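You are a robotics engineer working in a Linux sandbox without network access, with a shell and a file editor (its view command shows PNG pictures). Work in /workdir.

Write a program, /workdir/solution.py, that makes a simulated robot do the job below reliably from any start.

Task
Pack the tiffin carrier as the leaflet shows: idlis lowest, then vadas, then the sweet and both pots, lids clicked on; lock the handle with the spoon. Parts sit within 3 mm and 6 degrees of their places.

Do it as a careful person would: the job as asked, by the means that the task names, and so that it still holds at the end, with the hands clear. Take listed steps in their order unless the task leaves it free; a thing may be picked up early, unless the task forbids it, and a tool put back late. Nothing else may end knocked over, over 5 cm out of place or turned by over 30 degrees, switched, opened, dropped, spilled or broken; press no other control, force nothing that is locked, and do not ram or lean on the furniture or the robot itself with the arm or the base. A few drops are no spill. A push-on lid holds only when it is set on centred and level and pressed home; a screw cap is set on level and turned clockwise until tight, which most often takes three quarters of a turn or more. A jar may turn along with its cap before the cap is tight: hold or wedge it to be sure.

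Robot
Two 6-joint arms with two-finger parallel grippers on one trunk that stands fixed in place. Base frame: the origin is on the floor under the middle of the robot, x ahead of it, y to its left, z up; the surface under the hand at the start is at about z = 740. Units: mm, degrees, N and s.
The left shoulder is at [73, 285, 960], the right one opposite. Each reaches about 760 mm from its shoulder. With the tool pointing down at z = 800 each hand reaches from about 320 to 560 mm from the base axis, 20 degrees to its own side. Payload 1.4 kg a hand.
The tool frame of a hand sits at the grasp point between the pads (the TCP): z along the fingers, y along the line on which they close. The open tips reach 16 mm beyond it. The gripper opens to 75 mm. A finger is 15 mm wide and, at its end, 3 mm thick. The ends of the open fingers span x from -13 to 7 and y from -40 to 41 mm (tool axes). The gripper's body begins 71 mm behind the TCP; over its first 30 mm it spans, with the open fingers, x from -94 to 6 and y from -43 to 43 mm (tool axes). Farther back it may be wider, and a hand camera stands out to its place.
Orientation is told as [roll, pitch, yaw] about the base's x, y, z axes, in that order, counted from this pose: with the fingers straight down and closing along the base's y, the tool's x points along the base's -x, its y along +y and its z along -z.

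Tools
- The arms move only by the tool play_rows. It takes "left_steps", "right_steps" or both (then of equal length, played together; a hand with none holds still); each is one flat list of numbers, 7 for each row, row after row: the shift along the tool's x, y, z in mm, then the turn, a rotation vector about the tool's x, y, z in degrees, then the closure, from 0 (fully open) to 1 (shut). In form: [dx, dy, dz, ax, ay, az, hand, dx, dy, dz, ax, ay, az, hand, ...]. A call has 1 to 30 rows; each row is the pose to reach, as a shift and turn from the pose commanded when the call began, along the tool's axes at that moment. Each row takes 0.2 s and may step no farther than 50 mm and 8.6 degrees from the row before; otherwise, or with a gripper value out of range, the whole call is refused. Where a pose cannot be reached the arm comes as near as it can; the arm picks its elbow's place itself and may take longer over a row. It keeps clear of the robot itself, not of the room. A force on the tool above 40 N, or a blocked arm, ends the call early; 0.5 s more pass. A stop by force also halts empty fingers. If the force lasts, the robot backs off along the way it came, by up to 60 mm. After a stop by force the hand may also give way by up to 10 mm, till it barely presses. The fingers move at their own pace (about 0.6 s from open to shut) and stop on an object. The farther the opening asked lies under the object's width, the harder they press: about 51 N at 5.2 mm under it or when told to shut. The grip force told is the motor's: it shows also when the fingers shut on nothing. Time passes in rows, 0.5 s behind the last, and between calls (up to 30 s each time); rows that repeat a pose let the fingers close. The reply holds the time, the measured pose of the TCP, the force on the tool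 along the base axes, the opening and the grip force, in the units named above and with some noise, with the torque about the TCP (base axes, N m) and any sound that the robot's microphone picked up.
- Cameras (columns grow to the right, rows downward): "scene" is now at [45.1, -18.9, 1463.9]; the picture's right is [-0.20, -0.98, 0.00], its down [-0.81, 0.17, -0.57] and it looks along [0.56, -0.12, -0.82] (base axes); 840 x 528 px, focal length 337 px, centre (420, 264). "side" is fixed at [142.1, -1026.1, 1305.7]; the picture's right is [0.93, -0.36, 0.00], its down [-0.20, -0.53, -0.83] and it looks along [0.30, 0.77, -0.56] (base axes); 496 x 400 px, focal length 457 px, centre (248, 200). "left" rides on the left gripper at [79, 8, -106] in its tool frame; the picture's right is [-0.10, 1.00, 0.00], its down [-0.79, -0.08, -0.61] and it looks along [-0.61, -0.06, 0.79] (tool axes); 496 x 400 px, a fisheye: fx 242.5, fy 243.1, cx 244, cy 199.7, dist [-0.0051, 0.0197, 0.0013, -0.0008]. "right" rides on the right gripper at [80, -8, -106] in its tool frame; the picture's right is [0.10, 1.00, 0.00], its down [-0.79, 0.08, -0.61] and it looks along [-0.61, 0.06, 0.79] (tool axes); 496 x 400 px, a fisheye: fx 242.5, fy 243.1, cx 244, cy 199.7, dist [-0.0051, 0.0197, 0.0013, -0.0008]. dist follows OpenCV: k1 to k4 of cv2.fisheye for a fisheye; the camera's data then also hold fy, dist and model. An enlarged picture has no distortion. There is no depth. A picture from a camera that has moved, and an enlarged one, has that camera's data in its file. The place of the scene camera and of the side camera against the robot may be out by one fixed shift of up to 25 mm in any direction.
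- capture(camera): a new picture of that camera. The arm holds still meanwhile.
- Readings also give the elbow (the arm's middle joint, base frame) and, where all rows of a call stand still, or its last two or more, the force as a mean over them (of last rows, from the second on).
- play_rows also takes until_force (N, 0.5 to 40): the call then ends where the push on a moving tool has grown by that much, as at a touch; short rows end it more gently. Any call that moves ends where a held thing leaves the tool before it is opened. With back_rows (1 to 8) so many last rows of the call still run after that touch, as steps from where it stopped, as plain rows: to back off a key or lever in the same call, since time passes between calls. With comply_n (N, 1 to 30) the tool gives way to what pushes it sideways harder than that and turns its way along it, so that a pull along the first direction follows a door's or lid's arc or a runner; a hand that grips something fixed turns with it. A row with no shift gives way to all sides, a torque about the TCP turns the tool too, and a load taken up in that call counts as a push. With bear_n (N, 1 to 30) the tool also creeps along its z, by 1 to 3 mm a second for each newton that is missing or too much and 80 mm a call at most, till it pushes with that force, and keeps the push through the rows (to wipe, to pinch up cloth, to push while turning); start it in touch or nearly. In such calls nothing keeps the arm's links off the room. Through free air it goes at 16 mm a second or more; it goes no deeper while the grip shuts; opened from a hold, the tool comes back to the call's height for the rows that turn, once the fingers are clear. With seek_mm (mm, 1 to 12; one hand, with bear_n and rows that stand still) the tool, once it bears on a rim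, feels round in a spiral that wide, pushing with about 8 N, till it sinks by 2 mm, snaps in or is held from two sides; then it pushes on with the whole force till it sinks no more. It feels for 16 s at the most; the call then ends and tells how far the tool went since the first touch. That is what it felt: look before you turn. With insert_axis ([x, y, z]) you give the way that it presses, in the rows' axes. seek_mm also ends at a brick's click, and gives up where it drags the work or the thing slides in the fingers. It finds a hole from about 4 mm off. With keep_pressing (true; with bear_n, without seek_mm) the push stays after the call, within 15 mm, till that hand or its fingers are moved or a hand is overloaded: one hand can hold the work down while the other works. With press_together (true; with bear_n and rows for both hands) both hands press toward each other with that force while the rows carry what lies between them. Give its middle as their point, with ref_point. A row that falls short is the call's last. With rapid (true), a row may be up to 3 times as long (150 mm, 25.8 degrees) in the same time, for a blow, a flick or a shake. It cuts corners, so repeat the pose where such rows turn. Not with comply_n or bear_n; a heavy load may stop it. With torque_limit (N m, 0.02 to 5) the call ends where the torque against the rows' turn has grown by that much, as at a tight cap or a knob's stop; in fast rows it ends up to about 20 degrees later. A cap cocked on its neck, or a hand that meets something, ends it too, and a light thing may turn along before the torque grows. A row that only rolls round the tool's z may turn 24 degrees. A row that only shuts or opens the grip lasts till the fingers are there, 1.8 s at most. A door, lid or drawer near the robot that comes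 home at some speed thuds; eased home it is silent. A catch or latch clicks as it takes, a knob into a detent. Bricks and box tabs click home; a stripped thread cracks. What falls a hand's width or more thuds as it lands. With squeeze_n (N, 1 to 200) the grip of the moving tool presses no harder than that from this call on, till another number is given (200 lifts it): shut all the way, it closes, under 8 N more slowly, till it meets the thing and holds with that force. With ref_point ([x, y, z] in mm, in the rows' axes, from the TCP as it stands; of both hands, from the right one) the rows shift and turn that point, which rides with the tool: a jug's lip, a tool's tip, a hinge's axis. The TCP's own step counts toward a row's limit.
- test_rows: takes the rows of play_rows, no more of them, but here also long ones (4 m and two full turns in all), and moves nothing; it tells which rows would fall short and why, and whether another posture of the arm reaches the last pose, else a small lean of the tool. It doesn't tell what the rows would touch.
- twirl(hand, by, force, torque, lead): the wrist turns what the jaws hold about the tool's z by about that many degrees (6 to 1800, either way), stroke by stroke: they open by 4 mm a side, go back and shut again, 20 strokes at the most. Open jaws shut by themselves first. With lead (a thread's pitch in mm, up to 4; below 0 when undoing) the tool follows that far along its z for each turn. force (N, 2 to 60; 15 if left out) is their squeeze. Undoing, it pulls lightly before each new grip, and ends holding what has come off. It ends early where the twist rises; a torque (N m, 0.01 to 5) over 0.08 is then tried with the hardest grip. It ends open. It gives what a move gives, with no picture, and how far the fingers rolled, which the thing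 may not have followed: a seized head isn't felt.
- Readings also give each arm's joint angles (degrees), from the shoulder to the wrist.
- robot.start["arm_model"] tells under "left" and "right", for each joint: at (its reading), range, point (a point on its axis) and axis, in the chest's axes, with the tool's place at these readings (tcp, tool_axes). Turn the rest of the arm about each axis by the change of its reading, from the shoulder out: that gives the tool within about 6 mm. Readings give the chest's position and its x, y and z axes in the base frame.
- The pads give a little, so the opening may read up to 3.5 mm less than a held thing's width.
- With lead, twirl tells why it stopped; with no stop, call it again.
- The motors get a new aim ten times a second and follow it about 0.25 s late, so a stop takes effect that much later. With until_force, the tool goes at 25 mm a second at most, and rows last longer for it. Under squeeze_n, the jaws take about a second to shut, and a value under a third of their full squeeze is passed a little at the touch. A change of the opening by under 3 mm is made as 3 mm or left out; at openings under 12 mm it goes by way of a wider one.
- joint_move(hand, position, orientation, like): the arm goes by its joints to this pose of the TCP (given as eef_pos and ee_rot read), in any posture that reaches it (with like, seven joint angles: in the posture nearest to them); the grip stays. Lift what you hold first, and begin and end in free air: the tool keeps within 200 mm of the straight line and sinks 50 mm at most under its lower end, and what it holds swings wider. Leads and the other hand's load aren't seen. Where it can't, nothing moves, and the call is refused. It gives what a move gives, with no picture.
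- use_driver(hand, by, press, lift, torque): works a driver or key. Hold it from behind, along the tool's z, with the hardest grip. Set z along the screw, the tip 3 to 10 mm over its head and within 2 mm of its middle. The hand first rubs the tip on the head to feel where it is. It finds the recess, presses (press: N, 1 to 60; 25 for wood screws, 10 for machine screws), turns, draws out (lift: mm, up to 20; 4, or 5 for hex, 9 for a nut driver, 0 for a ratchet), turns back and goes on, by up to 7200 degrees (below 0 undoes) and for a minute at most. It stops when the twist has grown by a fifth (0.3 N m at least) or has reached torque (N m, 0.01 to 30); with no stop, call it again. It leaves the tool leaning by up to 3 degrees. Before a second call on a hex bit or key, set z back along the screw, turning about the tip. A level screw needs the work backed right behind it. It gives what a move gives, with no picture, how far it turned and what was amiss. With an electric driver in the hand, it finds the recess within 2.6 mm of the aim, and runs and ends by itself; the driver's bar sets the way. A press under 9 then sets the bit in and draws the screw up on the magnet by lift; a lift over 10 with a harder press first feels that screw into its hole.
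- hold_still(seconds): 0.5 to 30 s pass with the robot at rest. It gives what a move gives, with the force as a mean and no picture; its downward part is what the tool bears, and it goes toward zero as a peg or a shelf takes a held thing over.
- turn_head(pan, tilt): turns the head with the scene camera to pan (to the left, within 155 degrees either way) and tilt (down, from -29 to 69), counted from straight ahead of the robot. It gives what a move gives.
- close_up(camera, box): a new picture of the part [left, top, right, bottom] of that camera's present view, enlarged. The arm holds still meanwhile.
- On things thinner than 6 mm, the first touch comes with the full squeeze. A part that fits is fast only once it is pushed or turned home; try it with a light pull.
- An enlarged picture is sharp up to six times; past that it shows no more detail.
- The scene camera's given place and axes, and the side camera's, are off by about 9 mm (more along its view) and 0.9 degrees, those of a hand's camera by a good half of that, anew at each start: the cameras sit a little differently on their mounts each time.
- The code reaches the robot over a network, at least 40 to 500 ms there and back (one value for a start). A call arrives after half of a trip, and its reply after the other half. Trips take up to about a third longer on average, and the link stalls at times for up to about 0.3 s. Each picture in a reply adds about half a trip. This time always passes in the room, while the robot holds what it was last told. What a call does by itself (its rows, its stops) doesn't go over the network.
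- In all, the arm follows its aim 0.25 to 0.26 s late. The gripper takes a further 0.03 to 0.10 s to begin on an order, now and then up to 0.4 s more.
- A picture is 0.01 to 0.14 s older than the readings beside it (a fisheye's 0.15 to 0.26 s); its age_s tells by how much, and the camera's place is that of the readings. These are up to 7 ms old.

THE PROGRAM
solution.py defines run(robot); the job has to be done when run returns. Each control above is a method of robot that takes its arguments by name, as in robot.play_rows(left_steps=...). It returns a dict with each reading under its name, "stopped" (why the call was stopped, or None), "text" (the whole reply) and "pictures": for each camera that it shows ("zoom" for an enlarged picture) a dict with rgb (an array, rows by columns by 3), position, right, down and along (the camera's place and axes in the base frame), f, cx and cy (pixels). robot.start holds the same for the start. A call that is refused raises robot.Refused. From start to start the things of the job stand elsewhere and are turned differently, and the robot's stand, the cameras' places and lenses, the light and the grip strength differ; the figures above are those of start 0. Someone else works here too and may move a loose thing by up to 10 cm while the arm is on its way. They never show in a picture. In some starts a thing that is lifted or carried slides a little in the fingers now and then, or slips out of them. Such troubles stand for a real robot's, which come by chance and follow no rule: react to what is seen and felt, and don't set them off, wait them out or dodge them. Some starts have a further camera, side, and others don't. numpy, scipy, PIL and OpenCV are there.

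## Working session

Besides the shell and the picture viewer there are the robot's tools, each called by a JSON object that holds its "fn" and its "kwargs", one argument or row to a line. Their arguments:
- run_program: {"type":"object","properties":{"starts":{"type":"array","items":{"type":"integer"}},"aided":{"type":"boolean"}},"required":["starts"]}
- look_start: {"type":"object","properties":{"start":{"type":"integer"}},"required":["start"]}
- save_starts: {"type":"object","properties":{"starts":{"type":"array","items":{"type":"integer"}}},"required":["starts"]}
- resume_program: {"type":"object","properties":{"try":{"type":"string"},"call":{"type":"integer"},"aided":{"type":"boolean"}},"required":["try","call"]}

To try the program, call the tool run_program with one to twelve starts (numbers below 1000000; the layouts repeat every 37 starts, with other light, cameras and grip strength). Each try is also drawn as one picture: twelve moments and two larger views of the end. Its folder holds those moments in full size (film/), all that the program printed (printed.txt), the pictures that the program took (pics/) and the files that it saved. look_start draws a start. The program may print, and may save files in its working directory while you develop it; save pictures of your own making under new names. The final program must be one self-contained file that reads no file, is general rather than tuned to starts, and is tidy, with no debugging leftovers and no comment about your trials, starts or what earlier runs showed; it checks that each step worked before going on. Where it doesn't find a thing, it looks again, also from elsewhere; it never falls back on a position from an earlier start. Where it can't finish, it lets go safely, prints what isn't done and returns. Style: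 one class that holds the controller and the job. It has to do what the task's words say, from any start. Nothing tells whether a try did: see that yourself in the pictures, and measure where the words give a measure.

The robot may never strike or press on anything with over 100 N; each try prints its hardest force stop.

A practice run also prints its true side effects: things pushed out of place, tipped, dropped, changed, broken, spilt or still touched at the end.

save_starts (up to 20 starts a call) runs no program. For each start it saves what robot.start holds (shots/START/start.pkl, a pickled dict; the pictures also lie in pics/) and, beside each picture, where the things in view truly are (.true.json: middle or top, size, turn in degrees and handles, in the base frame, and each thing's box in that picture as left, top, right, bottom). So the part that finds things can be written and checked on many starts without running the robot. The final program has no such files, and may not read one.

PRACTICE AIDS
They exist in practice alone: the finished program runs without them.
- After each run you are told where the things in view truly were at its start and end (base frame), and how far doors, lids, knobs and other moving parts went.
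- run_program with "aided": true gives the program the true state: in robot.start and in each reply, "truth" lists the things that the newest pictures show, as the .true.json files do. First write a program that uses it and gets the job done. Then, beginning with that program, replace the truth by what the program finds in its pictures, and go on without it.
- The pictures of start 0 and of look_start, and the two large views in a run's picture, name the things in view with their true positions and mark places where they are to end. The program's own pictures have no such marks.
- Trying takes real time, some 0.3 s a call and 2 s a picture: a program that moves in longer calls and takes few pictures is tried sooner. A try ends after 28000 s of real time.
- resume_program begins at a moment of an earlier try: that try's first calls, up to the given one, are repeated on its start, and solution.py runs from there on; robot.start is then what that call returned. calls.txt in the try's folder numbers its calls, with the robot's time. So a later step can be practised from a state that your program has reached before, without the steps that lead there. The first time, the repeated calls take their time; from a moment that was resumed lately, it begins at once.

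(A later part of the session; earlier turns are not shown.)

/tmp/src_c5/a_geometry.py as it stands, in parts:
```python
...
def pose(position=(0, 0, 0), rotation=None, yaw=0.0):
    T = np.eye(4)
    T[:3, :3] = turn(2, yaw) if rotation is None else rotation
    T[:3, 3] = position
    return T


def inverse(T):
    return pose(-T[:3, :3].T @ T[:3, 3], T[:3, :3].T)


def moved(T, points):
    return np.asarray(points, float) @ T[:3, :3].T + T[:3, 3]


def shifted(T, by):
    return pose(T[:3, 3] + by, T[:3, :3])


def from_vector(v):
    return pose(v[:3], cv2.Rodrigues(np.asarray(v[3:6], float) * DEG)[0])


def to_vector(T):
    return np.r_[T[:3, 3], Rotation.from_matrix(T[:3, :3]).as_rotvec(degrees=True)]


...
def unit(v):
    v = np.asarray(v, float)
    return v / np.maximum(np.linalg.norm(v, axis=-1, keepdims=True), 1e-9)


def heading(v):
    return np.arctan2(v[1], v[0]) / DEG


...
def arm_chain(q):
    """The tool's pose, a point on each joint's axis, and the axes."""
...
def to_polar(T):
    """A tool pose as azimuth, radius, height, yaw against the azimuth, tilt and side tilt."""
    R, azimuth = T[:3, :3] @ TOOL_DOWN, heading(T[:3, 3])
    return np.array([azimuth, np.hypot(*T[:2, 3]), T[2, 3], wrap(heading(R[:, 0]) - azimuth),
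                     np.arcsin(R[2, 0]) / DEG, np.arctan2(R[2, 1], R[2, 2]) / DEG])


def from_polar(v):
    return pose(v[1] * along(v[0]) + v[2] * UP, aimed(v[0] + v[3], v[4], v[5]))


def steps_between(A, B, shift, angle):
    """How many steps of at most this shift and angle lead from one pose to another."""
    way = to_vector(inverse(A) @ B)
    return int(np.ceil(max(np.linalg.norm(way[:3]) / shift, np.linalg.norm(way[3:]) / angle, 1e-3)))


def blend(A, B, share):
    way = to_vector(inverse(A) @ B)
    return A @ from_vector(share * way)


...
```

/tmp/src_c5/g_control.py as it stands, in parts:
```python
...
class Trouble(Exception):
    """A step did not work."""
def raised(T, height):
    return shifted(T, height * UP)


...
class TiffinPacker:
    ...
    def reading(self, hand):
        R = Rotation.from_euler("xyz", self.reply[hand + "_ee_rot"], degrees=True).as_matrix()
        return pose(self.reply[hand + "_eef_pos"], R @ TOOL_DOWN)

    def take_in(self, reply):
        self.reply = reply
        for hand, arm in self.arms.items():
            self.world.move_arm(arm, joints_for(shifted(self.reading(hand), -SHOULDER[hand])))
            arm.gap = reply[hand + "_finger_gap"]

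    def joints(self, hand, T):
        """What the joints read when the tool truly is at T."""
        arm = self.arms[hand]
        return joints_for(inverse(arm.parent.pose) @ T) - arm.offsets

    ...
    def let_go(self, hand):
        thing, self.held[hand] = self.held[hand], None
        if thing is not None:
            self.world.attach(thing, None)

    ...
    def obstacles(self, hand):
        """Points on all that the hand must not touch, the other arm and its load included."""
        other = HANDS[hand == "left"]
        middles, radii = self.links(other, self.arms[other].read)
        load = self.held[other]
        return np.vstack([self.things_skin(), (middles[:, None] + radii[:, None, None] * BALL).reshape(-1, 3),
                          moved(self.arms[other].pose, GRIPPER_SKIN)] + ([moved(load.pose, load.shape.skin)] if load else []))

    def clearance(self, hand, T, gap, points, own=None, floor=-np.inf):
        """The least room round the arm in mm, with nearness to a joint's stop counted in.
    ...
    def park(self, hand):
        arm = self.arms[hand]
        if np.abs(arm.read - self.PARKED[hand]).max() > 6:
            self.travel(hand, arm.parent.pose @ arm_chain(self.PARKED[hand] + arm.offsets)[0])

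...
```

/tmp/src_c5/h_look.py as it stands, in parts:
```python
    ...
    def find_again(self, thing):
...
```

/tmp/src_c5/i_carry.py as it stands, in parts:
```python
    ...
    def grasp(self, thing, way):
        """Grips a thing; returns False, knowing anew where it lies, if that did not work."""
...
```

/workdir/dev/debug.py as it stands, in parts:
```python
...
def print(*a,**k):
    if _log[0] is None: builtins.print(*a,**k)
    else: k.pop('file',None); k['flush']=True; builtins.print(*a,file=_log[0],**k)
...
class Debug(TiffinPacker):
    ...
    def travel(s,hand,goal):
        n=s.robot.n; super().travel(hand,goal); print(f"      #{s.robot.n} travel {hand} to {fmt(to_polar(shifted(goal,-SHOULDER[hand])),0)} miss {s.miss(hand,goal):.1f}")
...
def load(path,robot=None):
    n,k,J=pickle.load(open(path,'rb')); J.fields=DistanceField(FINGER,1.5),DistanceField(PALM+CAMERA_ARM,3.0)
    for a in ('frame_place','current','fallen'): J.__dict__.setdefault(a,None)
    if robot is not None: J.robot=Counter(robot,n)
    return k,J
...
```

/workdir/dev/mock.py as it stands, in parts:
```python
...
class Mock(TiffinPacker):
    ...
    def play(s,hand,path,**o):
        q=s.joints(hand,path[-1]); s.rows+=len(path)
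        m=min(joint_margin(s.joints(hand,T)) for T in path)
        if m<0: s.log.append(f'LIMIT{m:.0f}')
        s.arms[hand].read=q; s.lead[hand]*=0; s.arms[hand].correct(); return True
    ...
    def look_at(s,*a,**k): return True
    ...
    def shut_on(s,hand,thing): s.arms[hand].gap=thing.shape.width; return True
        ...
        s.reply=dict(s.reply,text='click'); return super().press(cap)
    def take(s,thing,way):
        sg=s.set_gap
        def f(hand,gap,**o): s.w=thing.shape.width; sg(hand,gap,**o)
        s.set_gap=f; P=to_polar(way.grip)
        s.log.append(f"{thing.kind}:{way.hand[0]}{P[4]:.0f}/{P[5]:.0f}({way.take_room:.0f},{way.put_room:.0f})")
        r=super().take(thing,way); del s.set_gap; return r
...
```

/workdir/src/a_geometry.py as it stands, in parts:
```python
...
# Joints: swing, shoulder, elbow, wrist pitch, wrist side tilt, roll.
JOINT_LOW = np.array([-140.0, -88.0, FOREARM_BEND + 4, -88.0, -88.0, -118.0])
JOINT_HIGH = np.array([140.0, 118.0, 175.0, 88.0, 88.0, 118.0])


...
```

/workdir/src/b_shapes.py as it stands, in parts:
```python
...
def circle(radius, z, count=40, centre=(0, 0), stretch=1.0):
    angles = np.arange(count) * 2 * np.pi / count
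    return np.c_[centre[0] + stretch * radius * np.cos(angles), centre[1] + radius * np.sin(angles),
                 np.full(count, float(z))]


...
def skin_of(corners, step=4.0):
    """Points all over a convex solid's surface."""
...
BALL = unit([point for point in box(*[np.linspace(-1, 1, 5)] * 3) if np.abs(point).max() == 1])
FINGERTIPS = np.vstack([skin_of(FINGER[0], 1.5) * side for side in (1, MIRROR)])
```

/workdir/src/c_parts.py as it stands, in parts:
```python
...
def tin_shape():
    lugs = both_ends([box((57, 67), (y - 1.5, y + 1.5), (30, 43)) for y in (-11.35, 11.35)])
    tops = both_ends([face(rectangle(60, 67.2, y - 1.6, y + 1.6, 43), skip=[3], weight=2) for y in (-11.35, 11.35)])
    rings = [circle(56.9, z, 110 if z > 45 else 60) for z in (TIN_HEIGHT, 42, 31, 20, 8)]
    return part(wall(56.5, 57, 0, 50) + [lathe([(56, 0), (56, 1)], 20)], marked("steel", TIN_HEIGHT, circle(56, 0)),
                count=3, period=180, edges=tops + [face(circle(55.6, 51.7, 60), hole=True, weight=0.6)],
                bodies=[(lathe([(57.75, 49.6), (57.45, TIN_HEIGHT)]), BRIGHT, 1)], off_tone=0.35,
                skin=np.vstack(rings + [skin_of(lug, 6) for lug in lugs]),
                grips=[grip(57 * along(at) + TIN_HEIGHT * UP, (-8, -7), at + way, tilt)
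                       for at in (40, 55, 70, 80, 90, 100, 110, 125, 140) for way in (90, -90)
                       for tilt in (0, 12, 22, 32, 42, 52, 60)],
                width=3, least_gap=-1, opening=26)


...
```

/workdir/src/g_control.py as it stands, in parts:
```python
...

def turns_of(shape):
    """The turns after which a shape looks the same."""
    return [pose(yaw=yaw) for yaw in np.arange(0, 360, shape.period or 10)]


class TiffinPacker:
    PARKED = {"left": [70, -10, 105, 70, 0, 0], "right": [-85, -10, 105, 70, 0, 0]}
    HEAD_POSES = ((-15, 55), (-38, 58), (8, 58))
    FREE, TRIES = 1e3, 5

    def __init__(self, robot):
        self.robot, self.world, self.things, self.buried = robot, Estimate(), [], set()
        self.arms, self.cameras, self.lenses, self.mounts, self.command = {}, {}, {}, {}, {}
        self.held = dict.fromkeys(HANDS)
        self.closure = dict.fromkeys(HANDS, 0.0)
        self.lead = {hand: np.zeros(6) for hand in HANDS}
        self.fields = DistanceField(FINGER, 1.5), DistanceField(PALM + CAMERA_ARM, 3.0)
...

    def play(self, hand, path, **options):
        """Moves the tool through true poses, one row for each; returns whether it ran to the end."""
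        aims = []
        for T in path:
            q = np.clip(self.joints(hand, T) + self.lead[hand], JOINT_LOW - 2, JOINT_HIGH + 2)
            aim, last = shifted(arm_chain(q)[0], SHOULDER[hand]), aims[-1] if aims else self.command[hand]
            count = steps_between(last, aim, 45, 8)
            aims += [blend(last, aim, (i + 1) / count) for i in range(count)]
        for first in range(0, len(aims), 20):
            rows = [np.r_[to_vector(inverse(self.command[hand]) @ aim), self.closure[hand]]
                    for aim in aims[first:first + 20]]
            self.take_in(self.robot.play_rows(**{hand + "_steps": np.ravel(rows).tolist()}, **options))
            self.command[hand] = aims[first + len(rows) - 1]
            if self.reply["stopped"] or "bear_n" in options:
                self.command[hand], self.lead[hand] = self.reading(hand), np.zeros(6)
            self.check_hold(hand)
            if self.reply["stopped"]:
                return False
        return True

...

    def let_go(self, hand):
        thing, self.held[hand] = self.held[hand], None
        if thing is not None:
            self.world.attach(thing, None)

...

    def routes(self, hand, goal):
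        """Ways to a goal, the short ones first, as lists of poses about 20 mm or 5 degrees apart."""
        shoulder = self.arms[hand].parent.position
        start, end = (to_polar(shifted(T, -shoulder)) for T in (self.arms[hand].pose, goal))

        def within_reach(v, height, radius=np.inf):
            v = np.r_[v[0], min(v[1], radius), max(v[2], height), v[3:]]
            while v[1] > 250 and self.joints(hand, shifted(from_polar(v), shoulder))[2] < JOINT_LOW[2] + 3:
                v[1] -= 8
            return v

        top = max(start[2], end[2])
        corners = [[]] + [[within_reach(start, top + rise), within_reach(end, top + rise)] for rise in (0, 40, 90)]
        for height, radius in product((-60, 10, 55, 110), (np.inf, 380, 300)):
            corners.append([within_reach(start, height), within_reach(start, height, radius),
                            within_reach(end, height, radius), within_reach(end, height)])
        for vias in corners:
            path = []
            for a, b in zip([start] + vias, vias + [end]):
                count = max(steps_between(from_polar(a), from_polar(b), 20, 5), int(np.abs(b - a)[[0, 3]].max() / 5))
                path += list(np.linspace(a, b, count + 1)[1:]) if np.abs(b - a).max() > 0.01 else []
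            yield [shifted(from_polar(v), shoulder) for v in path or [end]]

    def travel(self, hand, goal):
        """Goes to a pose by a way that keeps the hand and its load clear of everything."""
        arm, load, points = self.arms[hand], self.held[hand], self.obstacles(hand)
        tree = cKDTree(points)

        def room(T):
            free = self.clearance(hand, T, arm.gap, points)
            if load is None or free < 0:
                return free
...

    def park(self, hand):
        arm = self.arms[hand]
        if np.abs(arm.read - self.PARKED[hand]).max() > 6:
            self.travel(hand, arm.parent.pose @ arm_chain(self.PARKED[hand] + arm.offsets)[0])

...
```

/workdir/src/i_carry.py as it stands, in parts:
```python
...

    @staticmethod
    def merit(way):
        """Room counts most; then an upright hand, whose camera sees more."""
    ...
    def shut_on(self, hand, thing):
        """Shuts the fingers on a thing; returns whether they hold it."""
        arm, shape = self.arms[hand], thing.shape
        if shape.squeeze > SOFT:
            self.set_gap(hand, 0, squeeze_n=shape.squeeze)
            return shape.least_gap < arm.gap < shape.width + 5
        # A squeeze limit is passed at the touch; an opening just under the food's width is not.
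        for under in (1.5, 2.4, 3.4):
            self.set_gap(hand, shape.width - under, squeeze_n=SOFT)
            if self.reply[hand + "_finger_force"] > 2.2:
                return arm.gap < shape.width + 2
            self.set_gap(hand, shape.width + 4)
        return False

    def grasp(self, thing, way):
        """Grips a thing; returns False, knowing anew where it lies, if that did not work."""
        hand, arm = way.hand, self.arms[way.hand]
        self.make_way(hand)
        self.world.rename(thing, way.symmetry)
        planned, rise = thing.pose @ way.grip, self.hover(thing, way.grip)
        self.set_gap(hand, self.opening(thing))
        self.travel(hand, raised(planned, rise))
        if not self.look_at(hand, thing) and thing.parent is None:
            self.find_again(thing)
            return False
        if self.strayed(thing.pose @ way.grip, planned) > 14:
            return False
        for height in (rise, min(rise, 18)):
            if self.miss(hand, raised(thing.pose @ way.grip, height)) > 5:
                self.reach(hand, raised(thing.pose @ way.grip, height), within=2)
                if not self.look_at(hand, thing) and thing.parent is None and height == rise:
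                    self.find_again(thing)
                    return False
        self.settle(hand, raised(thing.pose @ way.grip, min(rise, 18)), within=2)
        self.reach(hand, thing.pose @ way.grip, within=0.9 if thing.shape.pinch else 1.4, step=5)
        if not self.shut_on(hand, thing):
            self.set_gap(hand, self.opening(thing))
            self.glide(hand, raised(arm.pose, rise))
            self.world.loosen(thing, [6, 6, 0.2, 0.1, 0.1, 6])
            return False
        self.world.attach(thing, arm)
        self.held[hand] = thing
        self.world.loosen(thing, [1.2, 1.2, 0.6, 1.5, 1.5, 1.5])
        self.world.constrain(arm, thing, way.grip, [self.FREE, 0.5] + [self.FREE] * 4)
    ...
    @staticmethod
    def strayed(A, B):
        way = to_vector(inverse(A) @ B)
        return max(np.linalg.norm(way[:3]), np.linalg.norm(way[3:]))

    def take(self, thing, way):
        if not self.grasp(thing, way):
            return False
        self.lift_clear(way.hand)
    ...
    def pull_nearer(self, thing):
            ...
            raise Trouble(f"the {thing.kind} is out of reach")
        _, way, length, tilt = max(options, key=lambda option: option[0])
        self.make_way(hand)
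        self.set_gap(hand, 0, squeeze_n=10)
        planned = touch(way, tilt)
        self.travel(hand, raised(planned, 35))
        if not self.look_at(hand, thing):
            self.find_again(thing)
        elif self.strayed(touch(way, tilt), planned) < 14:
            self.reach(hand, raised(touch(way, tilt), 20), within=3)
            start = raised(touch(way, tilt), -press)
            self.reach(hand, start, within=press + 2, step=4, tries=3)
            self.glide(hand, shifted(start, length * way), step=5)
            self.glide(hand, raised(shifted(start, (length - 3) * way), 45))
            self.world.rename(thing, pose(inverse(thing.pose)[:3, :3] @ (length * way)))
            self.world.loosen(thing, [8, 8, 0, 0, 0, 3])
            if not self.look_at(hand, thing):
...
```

```bash
cd /workdir; sed -n '289,316p' runs/017_start10/log.txt | cut -c1-170; grep -n -E "TROUBLE|TAKE|STEP" runs/017_start10/log.txt | cut -c1-160; cat > /tmp/a.py <<'EOF'
exec(open('/workdir/dev/debug.py').read())
k,J=load('/workdir/runs/017_start10/ckrec2.pkl'); h='left'; a=J.arms[h]; pts=J.obstacles(h)
print(to_polar(inverse(J.frame.pose)@a.pose), moved(inverse(J.frame.pose),a.position), a.read, J.frame.position, heading(J.frame.pose[:,0]), J.frame_place[:3,3], heading(J.frame_place[:,0]))
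for z in range(0,160,15): print(z, J.clearance(h,raised(a.pose,z),a.gap,pts), J.joints(h,raised(a.pose,z)))
EOF
python /tmp/a.py
```

```text
      #242 travel left to [-55 566 -129 27 20 -7] miss 4.9
      #247 settle left 9.1>2.1 in 4 off [0.3 -1.2 1.6] F [-0.7 2.2 -0.5]
      ~248 l tin0 ok1 sc 0.77 sh 0.75 su 6 ch [0.9 -3.1 4.9 -0.7 0.4 0.3] pr [2.5 2.7 2.4]
      ~248 l idli0 ok1 sc 0.63 sh 0.94 su 1 ch [0.5 -0.2 -0.3 0.3 0.1 -0.1] pr [1.2 0.4 0.9]
      #255 settle left 2.0>5.2 in 6 off [-1.5 1.6 -4.6] F [-1.9 2.4 -1.1]
      ~256 l tin0 ok1 sc 0.72 sh 0.67 su 1 ch [0.8 0.3 -0.0 0.0 0.0 0.1] pr [1.0 1.1 1.2]
      ~256 l idli0 ok1 sc 0.63 sh 0.94 su 0 ch [0.2 -0.0 -0.2 0.1 0.1 -0.1] pr [1.1 0.4 0.9]
      #263 settle left 3.5>1.7 in 6 off [0.8 0.0 -1.5] F [1.2 -0.1 0.1]
      ~264 l tin0 ok1 sc 0.77 sh 0.77 su 2 ch [-0.8 -0.7 0.9 -0.2 0.1 -0.1] pr [0.8 0.9 1.0]
      ~264 l idli0 ok2 sc 0.69 sh 0.59 su 2 ch [4.5 -1.2 -2.8 1.9 -3.4 0.5] pr [1.0 0.4 0.8]
      #271 settle left 5.4>11.6 in 6 off [3.3 -4.3 10.2] F [1.5 -2.5 -0.8]
      #274 settle left 8.6>0.9 in 2 off [0.8 0.2 0.0] F [-0.4 0.7 0.2]
      ~275 l tin0 ok1 sc 0.80 sh 0.65 su 4 ch [1.1 -1.8 1.7 -0.3 0.2 0.3] pr [1.8 1.6 1.9]
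      ~275 l idli0 ok2 sc 0.67 sh 0.55 su 0 ch [1.5 0.2 -1.1 1.7 1.4 1.1] pr [1.8 0.6 1.5]
      #282 settle left 8.9>1.1 in 6 off [0.4 -0.6 -0.8] F [-1.0 0.1 0.3]
      ~283 l tin0 ok1 sc 0.80 sh 0.65 su 6 ch [2.2 -0.7 0.4 -0.1 0.1 0.3] pr [1.1 1.2 1.3]
      ~283 l idli0 ok2 sc 0.56 sh 0.63 su 0 ch [0.3 -0.1 -0.2 0.0 -0.3 0.1] pr [2.1 0.7 1.7]
      #289 settle left 2.1>2.0 in 6 off [0.8 -1.1 1.4] F [-1.8 2.4 -0.5]
      #291 settle left 5.6>0.7 in 1 off [-0.6 0.1 0.3] F [0.4 -0.8 0.4]
   #292 NOTE seat [0.67 0.16 1.61]
      #293 gap left 53 {} -> 53.5 F 0.1
   TROUBLE no clear way for the left arm @ attempt/put_piece/check_tin/inspect/travel/travel
the first idli: no clear way for the left arm
  #294 RECOVER 2
   TRUE in frame: frame[0.0 -0.0 93.0]y0t0 tin[-0.6 0.8 30.0]y1t0 idli[-15.6 20.8 21.0]y63t0
      #297 travel left to [71 237 47 0 12 -1] miss 1.6
      ~298 s tin0 REJ2 sc 0.01 sh 0.86 su 0 ch [-0.3 -1.1 0.0 0.0 0.0 -2.0] pr [1.5 1.5 0.5]
      ~299 s tin0 REJ2 sc 0.09 sh 0.98 su 10 ch [-56.0 -71.0 -0.2 0.0 0.0 -4.1] pr [30.1 30.0 0.5]
1:STEP 0 finding the parts call 0 t 0 real 0 cpu 2
45:STEP 1 checking the hands call 24 t 15 real 72 cpu 19
148:STEP 2 the frame call 58 t 103 real 154 cpu 26
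149:  #58 TAKE frame0 right tilt 15 side 0 room 39/39 at [556 -162 740]
164:STEP 3 the tin for the idlis call 81 t 144 real 206 cpu 36
165:  #81 TAKE tin0 left tilt 22 side 0 room 31/24 at [543 11 740]
188:  #115 TAKE tin0 right tilt 22 side 0 room 12/14 at [560 42 740]
204:   TROUBLE the frame is not where it was @ run/debug_run/attempt/stack_tin/lower/watch
232:  #172 TAKE tin0 right tilt 22 side 0 room 39/14 at [601 -158 740]
276:STEP 4 the first idli call 227 t 372 real 541 cpu 74
277:  #227 TAKE idli0 left tilt 20 side -7 room 16/2 at [361 37 744]
310:   TROUBLE no clear way for the left arm @ attempt/put_piece/check_tin/inspect/travel/travel
317:   TROUBLE lost the carrier @ run/debug_run/attempt/recover/recover/find_stack
[110.06  22.4   93.52 175.35  18.14 -11.93] [-7.68 21.04 93.52] [-52.3   66.42  34.54  54.98  -4.22 -23.13] [ 405.64 -165.75  739.98] 46.88333539788724 [440. -90. 740.] -123.7440592028887
0 -4.454046325639297 [-52.3   66.42  34.54  54.98  -4.22 -23.13]
15 -4.476532389969293 [-52.28  67.3   29.38  59.25  -4.23 -23.11]
30 -2.5423270506248805 [-52.26  70.46  19.62  65.86  -4.24 -23.08]
45 -14.562784046707177 [-52.23  71.67  13.91  70.37  -4.25 -23.06]
60 -14.562784046707177 [-52.21  70.11  13.91  71.93  -4.26 -23.04]
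75 -14.562784046707177 [-52.18  68.58  13.91  73.46  -4.26 -23.02]
90 -14.562784046707177 [-52.16  67.09  13.91  74.95  -4.27 -22.99]
105 -14.562784046707177 [-52.14  65.62  13.91  76.42  -4.28 -22.97]
120 -14.562784046707177 [-52.11  64.19  13.91  77.85  -4.29 -22.95]
135 -14.562784046707177 [-52.09  62.79  13.91  79.25  -4.3  -22.93]
150 -14.562784046707177 [-52.07  61.43  13.91  80.62  -4.31 -22.9 ]
```

```bash
cd /workdir; python - <<'EOF'
def sub(p,a,b,end=None):
    s=open(p).read()
    if end is None:
        assert s.count(a)==1,(p,a,s.count(a)); s=s.replace(a,b)
    else:
        i=s.index(a); j=s.index(end,i+1); s=s[:i]+b+s[j:]
    open(p,'w').write(s)
open('dev/edit.py','w').write('''def sub(p,a,b,end=None):
    p='/workdir/src/'+[f for f in __import__('os').listdir('/workdir/src') if f.startswith(p)][0]; s=open(p).read()
    assert s.count(a)==1,(p,a,s.count(a))
    if end is None: s=s.replace(a,b)
    else:
        i=s.index(a); j=s.index(end,i+1) if end else len(s); s=s[:i]+b+s[j:]
    open(p,'w').write(s)
''')
EOF
cat > /tmp/e.py <<'EOF'
exec(open('/workdir/dev/edit.py').read())
sub('a','''JOINT_LOW = np.array([-140.0, -88.0, FOREARM_BEND + 4, -88.0, -88.0, -118.0])
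JOINT_HIGH = np.array([140.0, 118.0, 175.0, 88.0, 88.0, 118.0])
''','''JOINT_LOW = np.array([-140.0, -88.0, FOREARM_BEND + 7, -80.0, -88.0, -118.0])
JOINT_HIGH = np.array([140.0, 118.0, 175.0, 80.0, 88.0, 118.0])
SHAKE = np.outer([1, -0.8, 0.6, -0.45, 0.3, -0.15, 0], [0.4, 1.2, -0.8, 0.5, -0.5, 0.5])
''')
sub('b','''FINGERTIPS = np.vstack([skin_of(FINGER[0], 1.5) * side for side in (1, MIRROR)])''',
'''FORK_GAP = 13.0  # the opening with which two fingertips push a round thing
FORK = np.array([(skin_of(FINGER[0], 1.2) + [0, FORK_GAP / 2, 0]) * side for side in (1, MIRROR)])''')
sub('c','''    rings = [circle(56.9, z, 110 if z > 45 else 60) for z in (TIN_HEIGHT, 42, 31, 20, 8)]''',
'''    rings = [circle(56.7, z, 110 if z > 50 else 60) for z in (TIN_HEIGHT, 45, 38, 30, 22, 15, 8)]''')
sub('g','''    def play(self, hand, path, **options):''','''    def play(self, hand, path, shake=False, **options):
        """Moves the tool through true poses, a row for each; returns whether it ran to the end.

        A dying shake at the end frees the joints from their friction. What the tool is then still
        short by is sag, and the command leads by that from there on.
        """
        lead, aims = self.lead[hand], [self.command[hand]]
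        joints = [self.joints(hand, pose(T[:3, 3] + lead[:3], from_vector(lead)[:3, :3] @ T[:3, :3])) for T in path]
        for q in joints + (list(joints[-1] + SHAKE) if shake else []):
            aim, last = shifted(arm_chain(np.clip(q, JOINT_LOW - 3, JOINT_HIGH + 3))[0], SHOULDER[hand]), aims[-1]
            count = steps_between(last, aim, 45, 8)
            aims += [blend(last, aim, (i + 1) / count) for i in range(count)]
        if not self.send(hand, aims[1:], options):
            return False
        if shake:
            T, arm = path[-1], self.arms[hand]
            short = np.r_[T[:3, 3] - arm.position, to_vector(T @ inverse(arm.pose))[3:]]
            self.lead[hand] = np.clip(lead + 0.6 * np.clip(short, -3, 3), -LEAD_LIMIT, LEAD_LIMIT)
        return True

    def send(self, hand, aims, options, alarms=0):
        """Plays commanded poses, as many in one call as it takes."""
        while aims:
            count = 30 if steps_between(self.command[hand], aims[:30][-1], self.FREE, 60) == 1 else 20
            rows = [np.r_[to_vector(inverse(self.command[hand]) @ aim), self.closure[hand]] for aim in aims[:count]]
            self.take_in(self.robot.play_rows(**{hand + "_steps": np.ravel(rows).tolist()}, **options))
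            stopped = self.reply["stopped"]
            self.command[hand] = self.reading(hand) if stopped or "bear_n" in options else aims[len(rows) - 1]
            self.check_hold(hand)
            if stopped:
                if "left the tool" not in stopped or alarms > 2:
                    return False
                nearest = np.argmin([strayed(self.command[hand], aim) for aim in aims[:count]])
                return self.send(hand, aims[nearest:], options, alarms + 1)
            aims = aims[count:]
        return True

    def check_hold(self, hand):
        thing = self.held[hand]
        if thing is not None and (self.arms[hand].gap < thing.shape.least_gap or self.reply[hand + "_finger_force"] < 0.6):
            self.let_go(hand)
            self.fallen = hand, thing
            raise Trouble(f"the {thing.kind} slipped out of the fingers")

    def glide(self, hand, T, step=12.0, **options):
        """Moves in a straight line, by so many millimetres a row."""
        start = self.arms[hand].pose
        count = steps_between(start, T, step, 4)
        return self.play(hand, [blend(start, T, (i + 1) / count) for i in range(count)], **options)

    def miss(self, hand, T):
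        """How far the tool is from a pose, in millimetres and degrees; height counts less."""
        arm = self.arms[hand]
        return np.linalg.norm(np.r_[(T[:3, 3] - arm.position) * [1, 1, 0.6], to_vector(inverse(arm.pose) @ T)[3:]])

    def reach(self, hand, T, within=1.0, step=8.0, tries=3):
        """Goes straight to a pose and comes to rest there; returns how far off it is in the end."""
        lead = self.lead[hand]
        for _ in range(tries):
            if self.miss(hand, T) < within:
                break
            self.glide(hand, T, step, shake=True)
        if self.miss(hand, T) > 3:
            self.lead[hand] = lead
        return self.miss(hand, T)

    def feel(self, hand, T, step=5.0):
        """Goes straight to a pose, giving up at a firm touch; returns whether it got there."""
        for _ in range(4):
            miss = self.miss(hand, T)
            if miss < 4 or self.glide(hand, T, step, until_force=7):
                break
            if self.miss(hand, T) > miss - 1.5:
                return False
        return self.reach(hand, T, 1.5, tries=2) < 3

    def set_gap(self, hand, gap, **options):
        """Works the fingers while the arm's command stays as it is."""
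        self.closure[hand] = float(np.clip(1 - gap / FULL_GAP, 0, 1))
        self.send(hand, [self.command[hand]] * 2, options)

''',end='    def let_go(')
sub('g','''def turns_of(shape):''','''def strayed(A, B):
    """How far two poses are apart, in millimetres or degrees."""
    way = to_vector(inverse(A) @ B)
    return max(np.linalg.norm(way[:3]), np.linalg.norm(way[3:]))


def turns_of(shape):''')
sub('a','''SHAKE = np''','''LEAD_LIMIT = np.array([3, 3, 7, 2, 2, 2])
SHAKE = np''')
sub('g','''    FREE, TRIES = 1e3, 5''','''    FREE, ROOMY, TRIES = 1e3, 19.0, 5''')
sub('g','''    def routes(self, hand, goal):
        """Ways to a goal, the short ones first, as lists of poses about 20 mm or 5 degrees apart."""
        shoulder = self.arms[hand].parent.position
        start, end = (to_polar(shifted(T, -shoulder)) for T in (self.arms[hand].pose, goal))
''','''    def room_for(self, hand):
        """A function that tells the room round a hand and its load at a pose."""
        arm, load, points = self.arms[hand], self.held[hand], self.obstacles(hand)
        tree = cKDTree(points)

        def room(T):
            free = self.clearance(hand, T, arm.gap, points)
            if load is None or free < 0:
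                return free
            skin = moved(T @ load.local, load.shape.skin[::1 + len(load.shape.skin) // 200])
            return min(free, tree.query(skin, distance_upper_bound=40)[0].min() - 1, skin[:, 2].min() - TABLE)
        return room

    def way_out(self, hand, T, room):
        """The best straight way from a pose to one with room round it, as poses 10 mm apart."""
        level, first, options = np.array([1, 1, 0]), room(T), []
        backward = unit(T[:3, 0] * level), unit((SHOULDER[hand] - T[:3, 3]) * level)
        for way in [UP] + [unit(UP + share * back) for share in (0.35, 0.9, 2.5) for back in backward]:
            path, rooms = [T], [first]
            while len(path) < 22 and min(first, 0) - 1 < rooms[-1] < self.ROOMY:
                path.append(shifted(T, 10 * len(path) * way))
                rooms.append(room(path[-1]))
            least = min(rooms[1:] or rooms)
            options.append((min(least, first, 12) + 0.4 * min(rooms[-1], self.ROOMY) - 0.03 * len(path), path))
            if rooms[-1] >= self.ROOMY and least > min(first, 12) - 1:
                break
        return max(options, key=lambda option: option[0])[1]

    def routes(self, hand, *ends):
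        """Ways from one pose to another, the short ones first, as lists of poses about 20 mm or 5 degrees apart."""
        shoulder = self.arms[hand].parent.position
        start, end = (to_polar(shifted(T, -shoulder)) for T in ends)
''')
sub('g','''            while v[1] > 250 and self.joints(hand, shifted(from_polar(v), shoulder))[2] < JOINT_LOW[2] + 3:
                v[1] -= 8
            return v
''','''            while v[1] > 250:
                q = self.joints(hand, shifted(from_polar(v), shoulder))
                if q[2] > JOINT_LOW[2] + 7 and q[3] < JOINT_HIGH[3] - 7:
                    break
                v[1] -= 8
            return v
''')
sub('g','''    def travel(self, hand, goal):''','''    def travel(self, hand, goal, enter=True):
        """Goes to a pose by a way that keeps the hand and its load clear of everything.

        Tight places are left and entered slowly and in a straight line; without enter it stops before that.
        """
        arm, load, room = self.arms[hand], self.held[hand], self.room_for(hand)
        out, into = self.way_out(hand, arm.pose, room), self.way_out(hand, goal, room)[::-1]

        def lowest(T):
            return min(T[2, 3] - 15, np.inf if load is None else (T @ load.local)[2, 3]) - TABLE

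        ends = [(T[:3, 3], room(T), lowest(T)) for T in (out[-1], into[0])]
        best, best_spare = None, -14.0
        for path in self.routes(hand, out[-1], into[0]):
            spare = np.inf
            for T in path:
                away = [np.linalg.norm(T[:3, 3] - at) for at, _, _ in ends]
                need = min([22] + [0.7 * end[1] + 0.1 * way for way, end in zip(away, ends)])
                height = min([62] + [end[2] - 3 + 0.4 * way for way, end in zip(away, ends)])
                free = room(T)
                spare = min(spare, free - need if free > 2 else -np.inf, 0.15 * (lowest(T) - height))
                if spare <= best_spare:
                    break
            if spare > best_spare:
                best, best_spare = path, spare
            if spare >= 0:
                break
        if best is None:
            raise Trouble(f"no clear way for the {hand} arm")
        path = out[1:] + [blend(out[-1], best[0], 0.4)] + best[:-1] + [blend(([out[-1]] + best)[-2], best[-1], 0.6)]
        if not self.play(hand, path + into[:1] + (into if enter else into[:1])):
            raise Trouble(f"the {hand} arm was stopped on its way: {self.reply['stopped']}")

''',end='    def park(')
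# ---- carry
sub('i','''        # A squeeze limit is passed at the touch;''','''        # A squeeze limit is passed at the touch; an opening just under the food's width is not.
        for under in np.arange(1.2, 8, 0.8):
            self.set_gap(hand, shape.width - under, squeeze_n=200)
            if self.reply[hand + "_finger_force"] > 1.6:
                return arm.gap < shape.width + 2
            self.set_gap(hand, shape.width + 3.5)
        return False

''',end='    def grasp(')
sub('i','''        if not self.look_at(hand, thing) and thing.parent is None:
            self.find_again(thing)
            return False
        if self.strayed(thing.pose @ way.grip, planned) > 14:''','''        for height in (rise, min(rise, 20)):
            if not self.look_at(hand, thing) and thing.parent is None and height == rise:
                self.find_again(thing)
                return False
            if strayed(thing.pose @ way.grip, planned) > 14:
                return False
            if self.miss(hand, raised(thing.pose @ way.grip, height)) > 6:
                self.reach(hand, raised(thing.pose @ way.grip, height), 2)
            if height == rise:
                self.reach(hand, raised(thing.pose @ way.grip, min(rise, 20)), 2)
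        self.reach(hand, thing.pose @ way.grip, 1.0 if thing.shape.pinch else 1.4, step=5)
''',end='        if not self.shut_on(hand, thing):')
sub('i','''    @staticmethod
    def strayed(A, B):''','',end='    def take(')
sub('i','elif self.strayed(touch','elif strayed(touch')
EOF
python /tmp/e.py; grep -n "settle" src/*.py dev/debug.py dev/mock.py | cut -c1-140; cat dev/mock.py
```

```text
src/j_job.py:217:        self.settle(hand, end, 0.7, 2)
dev/debug.py:54:    def settle(s,hand,T,*a,**k):
dev/debug.py:55:        n=s.robot.n; m0=s.miss(hand,T); r=super().settle(hand,T,*a,**k)
dev/debug.py:56:        if s.robot.n>n: print(f'      #{s.robot.n} settle {hand} {m0:.1f}>{r:.1f} in {s.robot.n-n} off {fmt((T-s.arms[hand].
# perfect robot, no pictures: tests the planning alone
exec(open('/workdir/dev/core.py').read())
class Mock(TiffinPacker):
    def __init__(s,n,verbose):
        class R: start=pickle.load(open(f'/workdir/shots/{n}/start.pkl','rb'))
        super().__init__(R); s.n=n; s.v=verbose; s.log=[]; s.rows=0
    def play(s,hand,path,**o):
        q=s.joints(hand,path[-1]); s.rows+=len(path)
        m=min(joint_margin(s.joints(hand,T)) for T in path)
        if m<0: s.log.append(f'LIMIT{m:.0f}')
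        s.arms[hand].read=q; s.lead[hand]*=0; s.arms[hand].correct(); return True
    def set_gap(s,hand,gap,**o): s.arms[hand].gap=max(gap,s.w if 'squeeze_n' in o else 0); s.w=0
    def look(s,c,things,*a,**k): return things
    def look_at(s,*a,**k): return True
    def calibrate(s,h): pass
    def shut_on(s,hand,thing): s.arms[hand].gap=thing.shape.width; return True
    def press(s,cap):
        s.reply=dict(s.reply,text='click'); return super().press(cap)
    def take(s,thing,way):
        sg=s.set_gap
        def f(hand,gap,**o): s.w=thing.shape.width; sg(hand,gap,**o)
        s.set_gap=f; P=to_polar(way.grip)
        s.log.append(f"{thing.kind}:{way.hand[0]}{P[4]:.0f}/{P[5]:.0f}({way.take_room:.0f},{way.put_room:.0f})")
        r=super().take(thing,way); del s.set_gap; return r
    def pull_nearer(s,t): s.log.append('PULL'); super().pull_nearer(t)
    def seat(s,h,p,d=0): return super().seat(h,p,0)
    def put_on_table(s,hand,place): s.log.append(f'>[{place[0,3]:.0f},{place[1,3]:.0f},{heading(place[:,0]):.0f}]'); super().put_on_table(hand,place)
    def note(s,*a):
        if a[0]=='press': s.log.append(f'press{a[1][0]}{a[2]}')
        if a[0]=='push': s.log.append(f'p{a[2]:.0f}')
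    def find_all(s):
        L,top=pickle.load(open(f'/workdir/dev/layout{s.n}.pkl','rb'))
        s.view=PlanView.__new__(PlanView); s.view.top=top
        for k,T in L: s.things.append(s.world.add(Body(T,kind=k),np.ones(6)*.1))
        s.frame=s.loose('frame')[0]
if __name__=='__main__':
    import traceback
    for n in map(int,sys.argv[1:]):
        J=Mock(n,True); t0=time.time(); J.w=0
        try:
            for nm,st in J.steps(): J.current=None; st()
        except Trouble as e: J.log.append('TROUBLE '+str(e)+' @'+'/'.join(f.name for f in traceback.extract_tb(e.__traceback__)[2:]))
        print(n,f'{time.time()-t0:.0f}s rows',J.rows,' '.join(J.log),flush=True)
```

```bash
cd /workdir; ls; wc -l src/*.py dev/*.py; cat src/a_geometry.py
```

```text
dev
mont.py
old
pics
runs
shots
solution.py
src
start0
   185 src/a_geometry.py
   140 src/b_shapes.py
   141 src/c_parts.py
   160 src/d_match.py
    98 src/e_survey.py
   124 src/f_world.py
   299 src/g_control.py
   222 src/h_look.py
   263 src/i_carry.py
   480 src/j_job.py
    54 dev/batch.py
    51 dev/cal0.py
    24 dev/core.py
    18 dev/core0.py
   114 dev/debug.py
    25 dev/dumps.py
     7 dev/edit.py
    42 dev/exp009.py
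    38 dev/fitfinger.py
    16 dev/fr1.py
     9 dev/fr2.py
    13 dev/fr3.py
     7 dev/fr4.py
     9 dev/fr5.py
    13 dev/fr6.py
    17 dev/fric.py
    12 dev/go.py
    91 dev/kin.py
    24 dev/kinfit.py
    38 dev/kinfit2.py
    28 dev/leaf.py
    43 dev/mock.py
    14 dev/ortho0.py
    35 dev/outl.py
    19 dev/over.py
    13 dev/plot.py
    55 dev/replay.py
    17 dev/see.py
    11 dev/shapes0.py
    13 dev/show.py
    16 dev/solids0.py
    41 dev/study.py
    18 dev/study2.py
    35 dev/study3.py
    13 dev/study4.py
    23 dev/study5.py
    28 dev/t_direct.py
    14 dev/t_direct2.py
    12 dev/t_grip.py
    14 dev/t_match.py
    12 dev/t_plan.py
    21 dev/t_rec.py
    13 dev/t_spoon.py
    28 dev/x1.py
    17 dev/x2.py
  3287 total
"""Packs a three-tier tiffin carrier with two arms, in the order of its leaflet."""
from functools import partial
from itertools import product
from types import SimpleNamespace

import cv2
import numpy as np
from scipy import ndimage
from scipy.spatial import ConvexHull, cKDTree
from scipy.spatial.distance import cdist
from scipy.spatial.transform import Rotation

cv2.setNumThreads(1)

DEG = np.pi / 180
UP = np.array([0.0, 0.0, 1.0])


# ---------------------------------------------------------------- rigid motions (mm, degrees)

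def turn(axis, angle):
    """Rotation matrix about coordinate axis 0, 1 or 2."""
    i, j = (axis + 1) % 3, (axis + 2) % 3
    R = np.eye(3)
    R[i, i] = R[j, j] = np.cos(angle * DEG)
    R[j, i] = np.sin(angle * DEG)
    R[i, j] = -R[j, i]
    return R


def pose(position=(0, 0, 0), rotation=None, yaw=0.0):
    T = np.eye(4)
    T[:3, :3] = turn(2, yaw) if rotation is None else rotation
    T[:3, 3] = position
    return T


def inverse(T):
    return pose(-T[:3, :3].T @ T[:3, 3], T[:3, :3].T)


def moved(T, points):
    return np.asarray(points, float) @ T[:3, :3].T + T[:3, 3]


def shifted(T, by):
    return pose(T[:3, 3] + by, T[:3, :3])


def from_vector(v):
    return pose(v[:3], cv2.Rodrigues(np.asarray(v[3:6], float) * DEG)[0])


def to_vector(T):
    return np.r_[T[:3, 3], Rotation.from_matrix(T[:3, :3]).as_rotvec(degrees=True)]


def twists(T):
    """Columns: what small shifts and turns along T's own axes are in the outer frame."""
    R, (x, y, z) = T[:3, :3], T[:3, 3]
    A = np.zeros((6, 6))
    A[:3, :3] = A[3:, 3:] = R
    A[:3, 3:] = np.array([[0, -z, y], [z, 0, -x], [-y, x, 0]]) @ R * DEG
    return A


def unit(v):
    v = np.asarray(v, float)
    return v / np.maximum(np.linalg.norm(v, axis=-1, keepdims=True), 1e-9)


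def heading(v):
    return np.arctan2(v[1], v[0]) / DEG


def along(angle):
    return np.array([np.cos(angle * DEG), np.sin(angle * DEG), 0.0])


def wrap(angle, period=360.0):
    return (angle + period / 2) % period - period / 2


def lean(T):
    return np.arccos(np.clip(T[2, 2], -1, 1)) / DEG


# ---------------------------------------------------------------- an arm, counted from its shoulder

HANDS = ("left", "right")
SHOULDER = {"left": np.array([60.0, 300.0, 960.0]), "right": np.array([60.0, -300.0, 960.0])}
SHOULDER_OUT, UPPER_ARM, FOREARM, WRIST_LINK, FOREARM_BEND = 20.0, 264.0, 252.25, 74.0, 13.76
WRIST_TO_TCP = np.array([44.0, 0.0, 166.3])
TOOL_DOWN = np.diag([-1.0, 1.0, -1.0])
FULL_GAP = 75.0
# Joints: swing, shoulder, elbow, wrist pitch, wrist side tilt, roll.
JOINT_LOW = np.array([-140.0, -88.0, FOREARM_BEND + 7, -80.0, -88.0, -118.0])
JOINT_HIGH = np.array([140.0, 118.0, 175.0, 80.0, 88.0, 118.0])
LEAD_LIMIT = np.array([3, 3, 7, 2, 2, 2])
SHAKE = np.outer([1, -0.8, 0.6, -0.45, 0.3, -0.15, 0], [0.4, 1.2, -0.8, 0.5, -0.5, 0.5])


def arm_chain(q):
    """The tool's pose, a point on each joint's axis, and the axes."""
    out, side = along(q[0]), along(q[0] + 90)
    rises = np.array([90 - q[1], 90 + FOREARM_BEND - q[1] - q[2], 90 - q[1] - q[2] - q[3]]) * DEG
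    points = [0 * out, SHOULDER_OUT * out]
    for length, rise in zip((UPPER_ARM, FOREARM, WRIST_LINK), rises):
        points.append(points[-1] + length * (np.cos(rise) * out + np.sin(rise) * UP))
    link = turn(2, q[0]) @ turn(1, q[1] + q[2] + q[3] - 180)
    R = link @ turn(0, q[4]) @ TOOL_DOWN @ turn(2, q[5])
    return (pose(points[-1] + R @ WRIST_TO_TCP, R), np.array(points + points[-1:]),
            np.array([UP, side, side, side, link[:, 0], R[:, 2]]))


def joints_for(T):
    """Joint angles for a tool pose; beyond reach the elbow's angle comes out below its range."""
    wrist = T[:3, 3] - T[:3, :3] @ WRIST_TO_TCP
    swing = heading(wrist)
    R = turn(2, -swing) @ T[:3, :3]
    tilt, side = np.arctan2(R[0, 2], -R[2, 2]) / DEG, np.arcsin(np.clip(R[1, 2], -1, 1)) / DEG
    roll = heading((turn(1, -tilt) @ turn(0, side) @ TOOL_DOWN).T @ R[:, 0])
    out = np.hypot(*wrist[:2]) - SHOULDER_OUT - WRIST_LINK * np.sin(tilt * DEG)
    up = wrist[2] + WRIST_LINK * np.cos(tilt * DEG)
    cosine = (out ** 2 + up ** 2 - UPPER_ARM ** 2 - FOREARM ** 2) / (2 * UPPER_ARM * FOREARM)
    bend = np.arccos(np.clip(cosine, -1, 1))
    shoulder = 90 - (np.arctan2(up, out) + np.arctan2(
        FOREARM * np.sin(bend), UPPER_ARM + FOREARM * np.cos(bend))) / DEG
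    elbow = bend / DEG + FOREARM_BEND
    return np.array([swing, shoulder, elbow, 180 - tilt - shoulder - elbow, side, roll])


def joint_margin(q):
    return min((q - JOINT_LOW).min(), (JOINT_HIGH - q).min())


def aimed(yaw, tilt, side=0.0):
    """Tool axes: the fingers tilted from straight down toward the heading yaw, and sideways."""
    return turn(2, yaw) @ turn(1, -tilt) @ turn(0, side) @ TOOL_DOWN


def to_polar(T):
    """A tool pose as azimuth, radius, height, yaw against the azimuth, tilt and side tilt."""
    R, azimuth = T[:3, :3] @ TOOL_DOWN, heading(T[:3, 3])
    return np.array([azimuth, np.hypot(*T[:2, 3]), T[2, 3], wrap(heading(R[:, 0]) - azimuth),
                     np.arcsin(R[2, 0]) / DEG, np.arctan2(R[2, 1], R[2, 2]) / DEG])


def from_polar(v):
    return pose(v[1] * along(v[0]) + v[2] * UP, aimed(v[0] + v[3], v[4], v[5]))


def steps_between(A, B, shift, angle):
    """How many steps of at most this shift and angle lead from one pose to another."""
    way = to_vector(inverse(A) @ B)
    return int(np.ceil(max(np.linalg.norm(way[:3]) / shift, np.linalg.norm(way[3:]) / angle, 1e-3)))


def blend(A, B, share):
    way = to_vector(inverse(A) @ B)
    return A @ from_vector(share * way)


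# ---------------------------------------------------------------- cameras

def camera_pose(picture):
    return pose(picture["position"], np.c_[picture["right"], picture["down"], picture["along"]])


def project(lens, points):
    """Pixels of points given in the camera's axes."""
    p = np.atleast_2d(points)
    if lens.get("model") == "fisheye":
        radius = np.maximum(np.hypot(p[:, 0], p[:, 1]), 1e-9)
        angle = np.arctan2(radius, p[:, 2])
        scale = angle * np.polyval(np.r_[lens["dist"][::-1], 1], angle ** 2) / radius
    else:
        scale = 1 / np.maximum(p[:, 2], 1e-3)
    return p[:, :2] * scale[:, None] * [lens["f"], lens.get("fy", lens["f"])] + [lens["cx"], lens["cy"]]


def sample(image, pixels):
    """Bilinear look-up at an (n, m, 2) array of pixel positions."""
    return cv2.remap(image, (pixels - 0.5).astype(np.float32), None, cv2.INTER_LINEAR,
                     borderMode=cv2.BORDER_REPLICATE)
```

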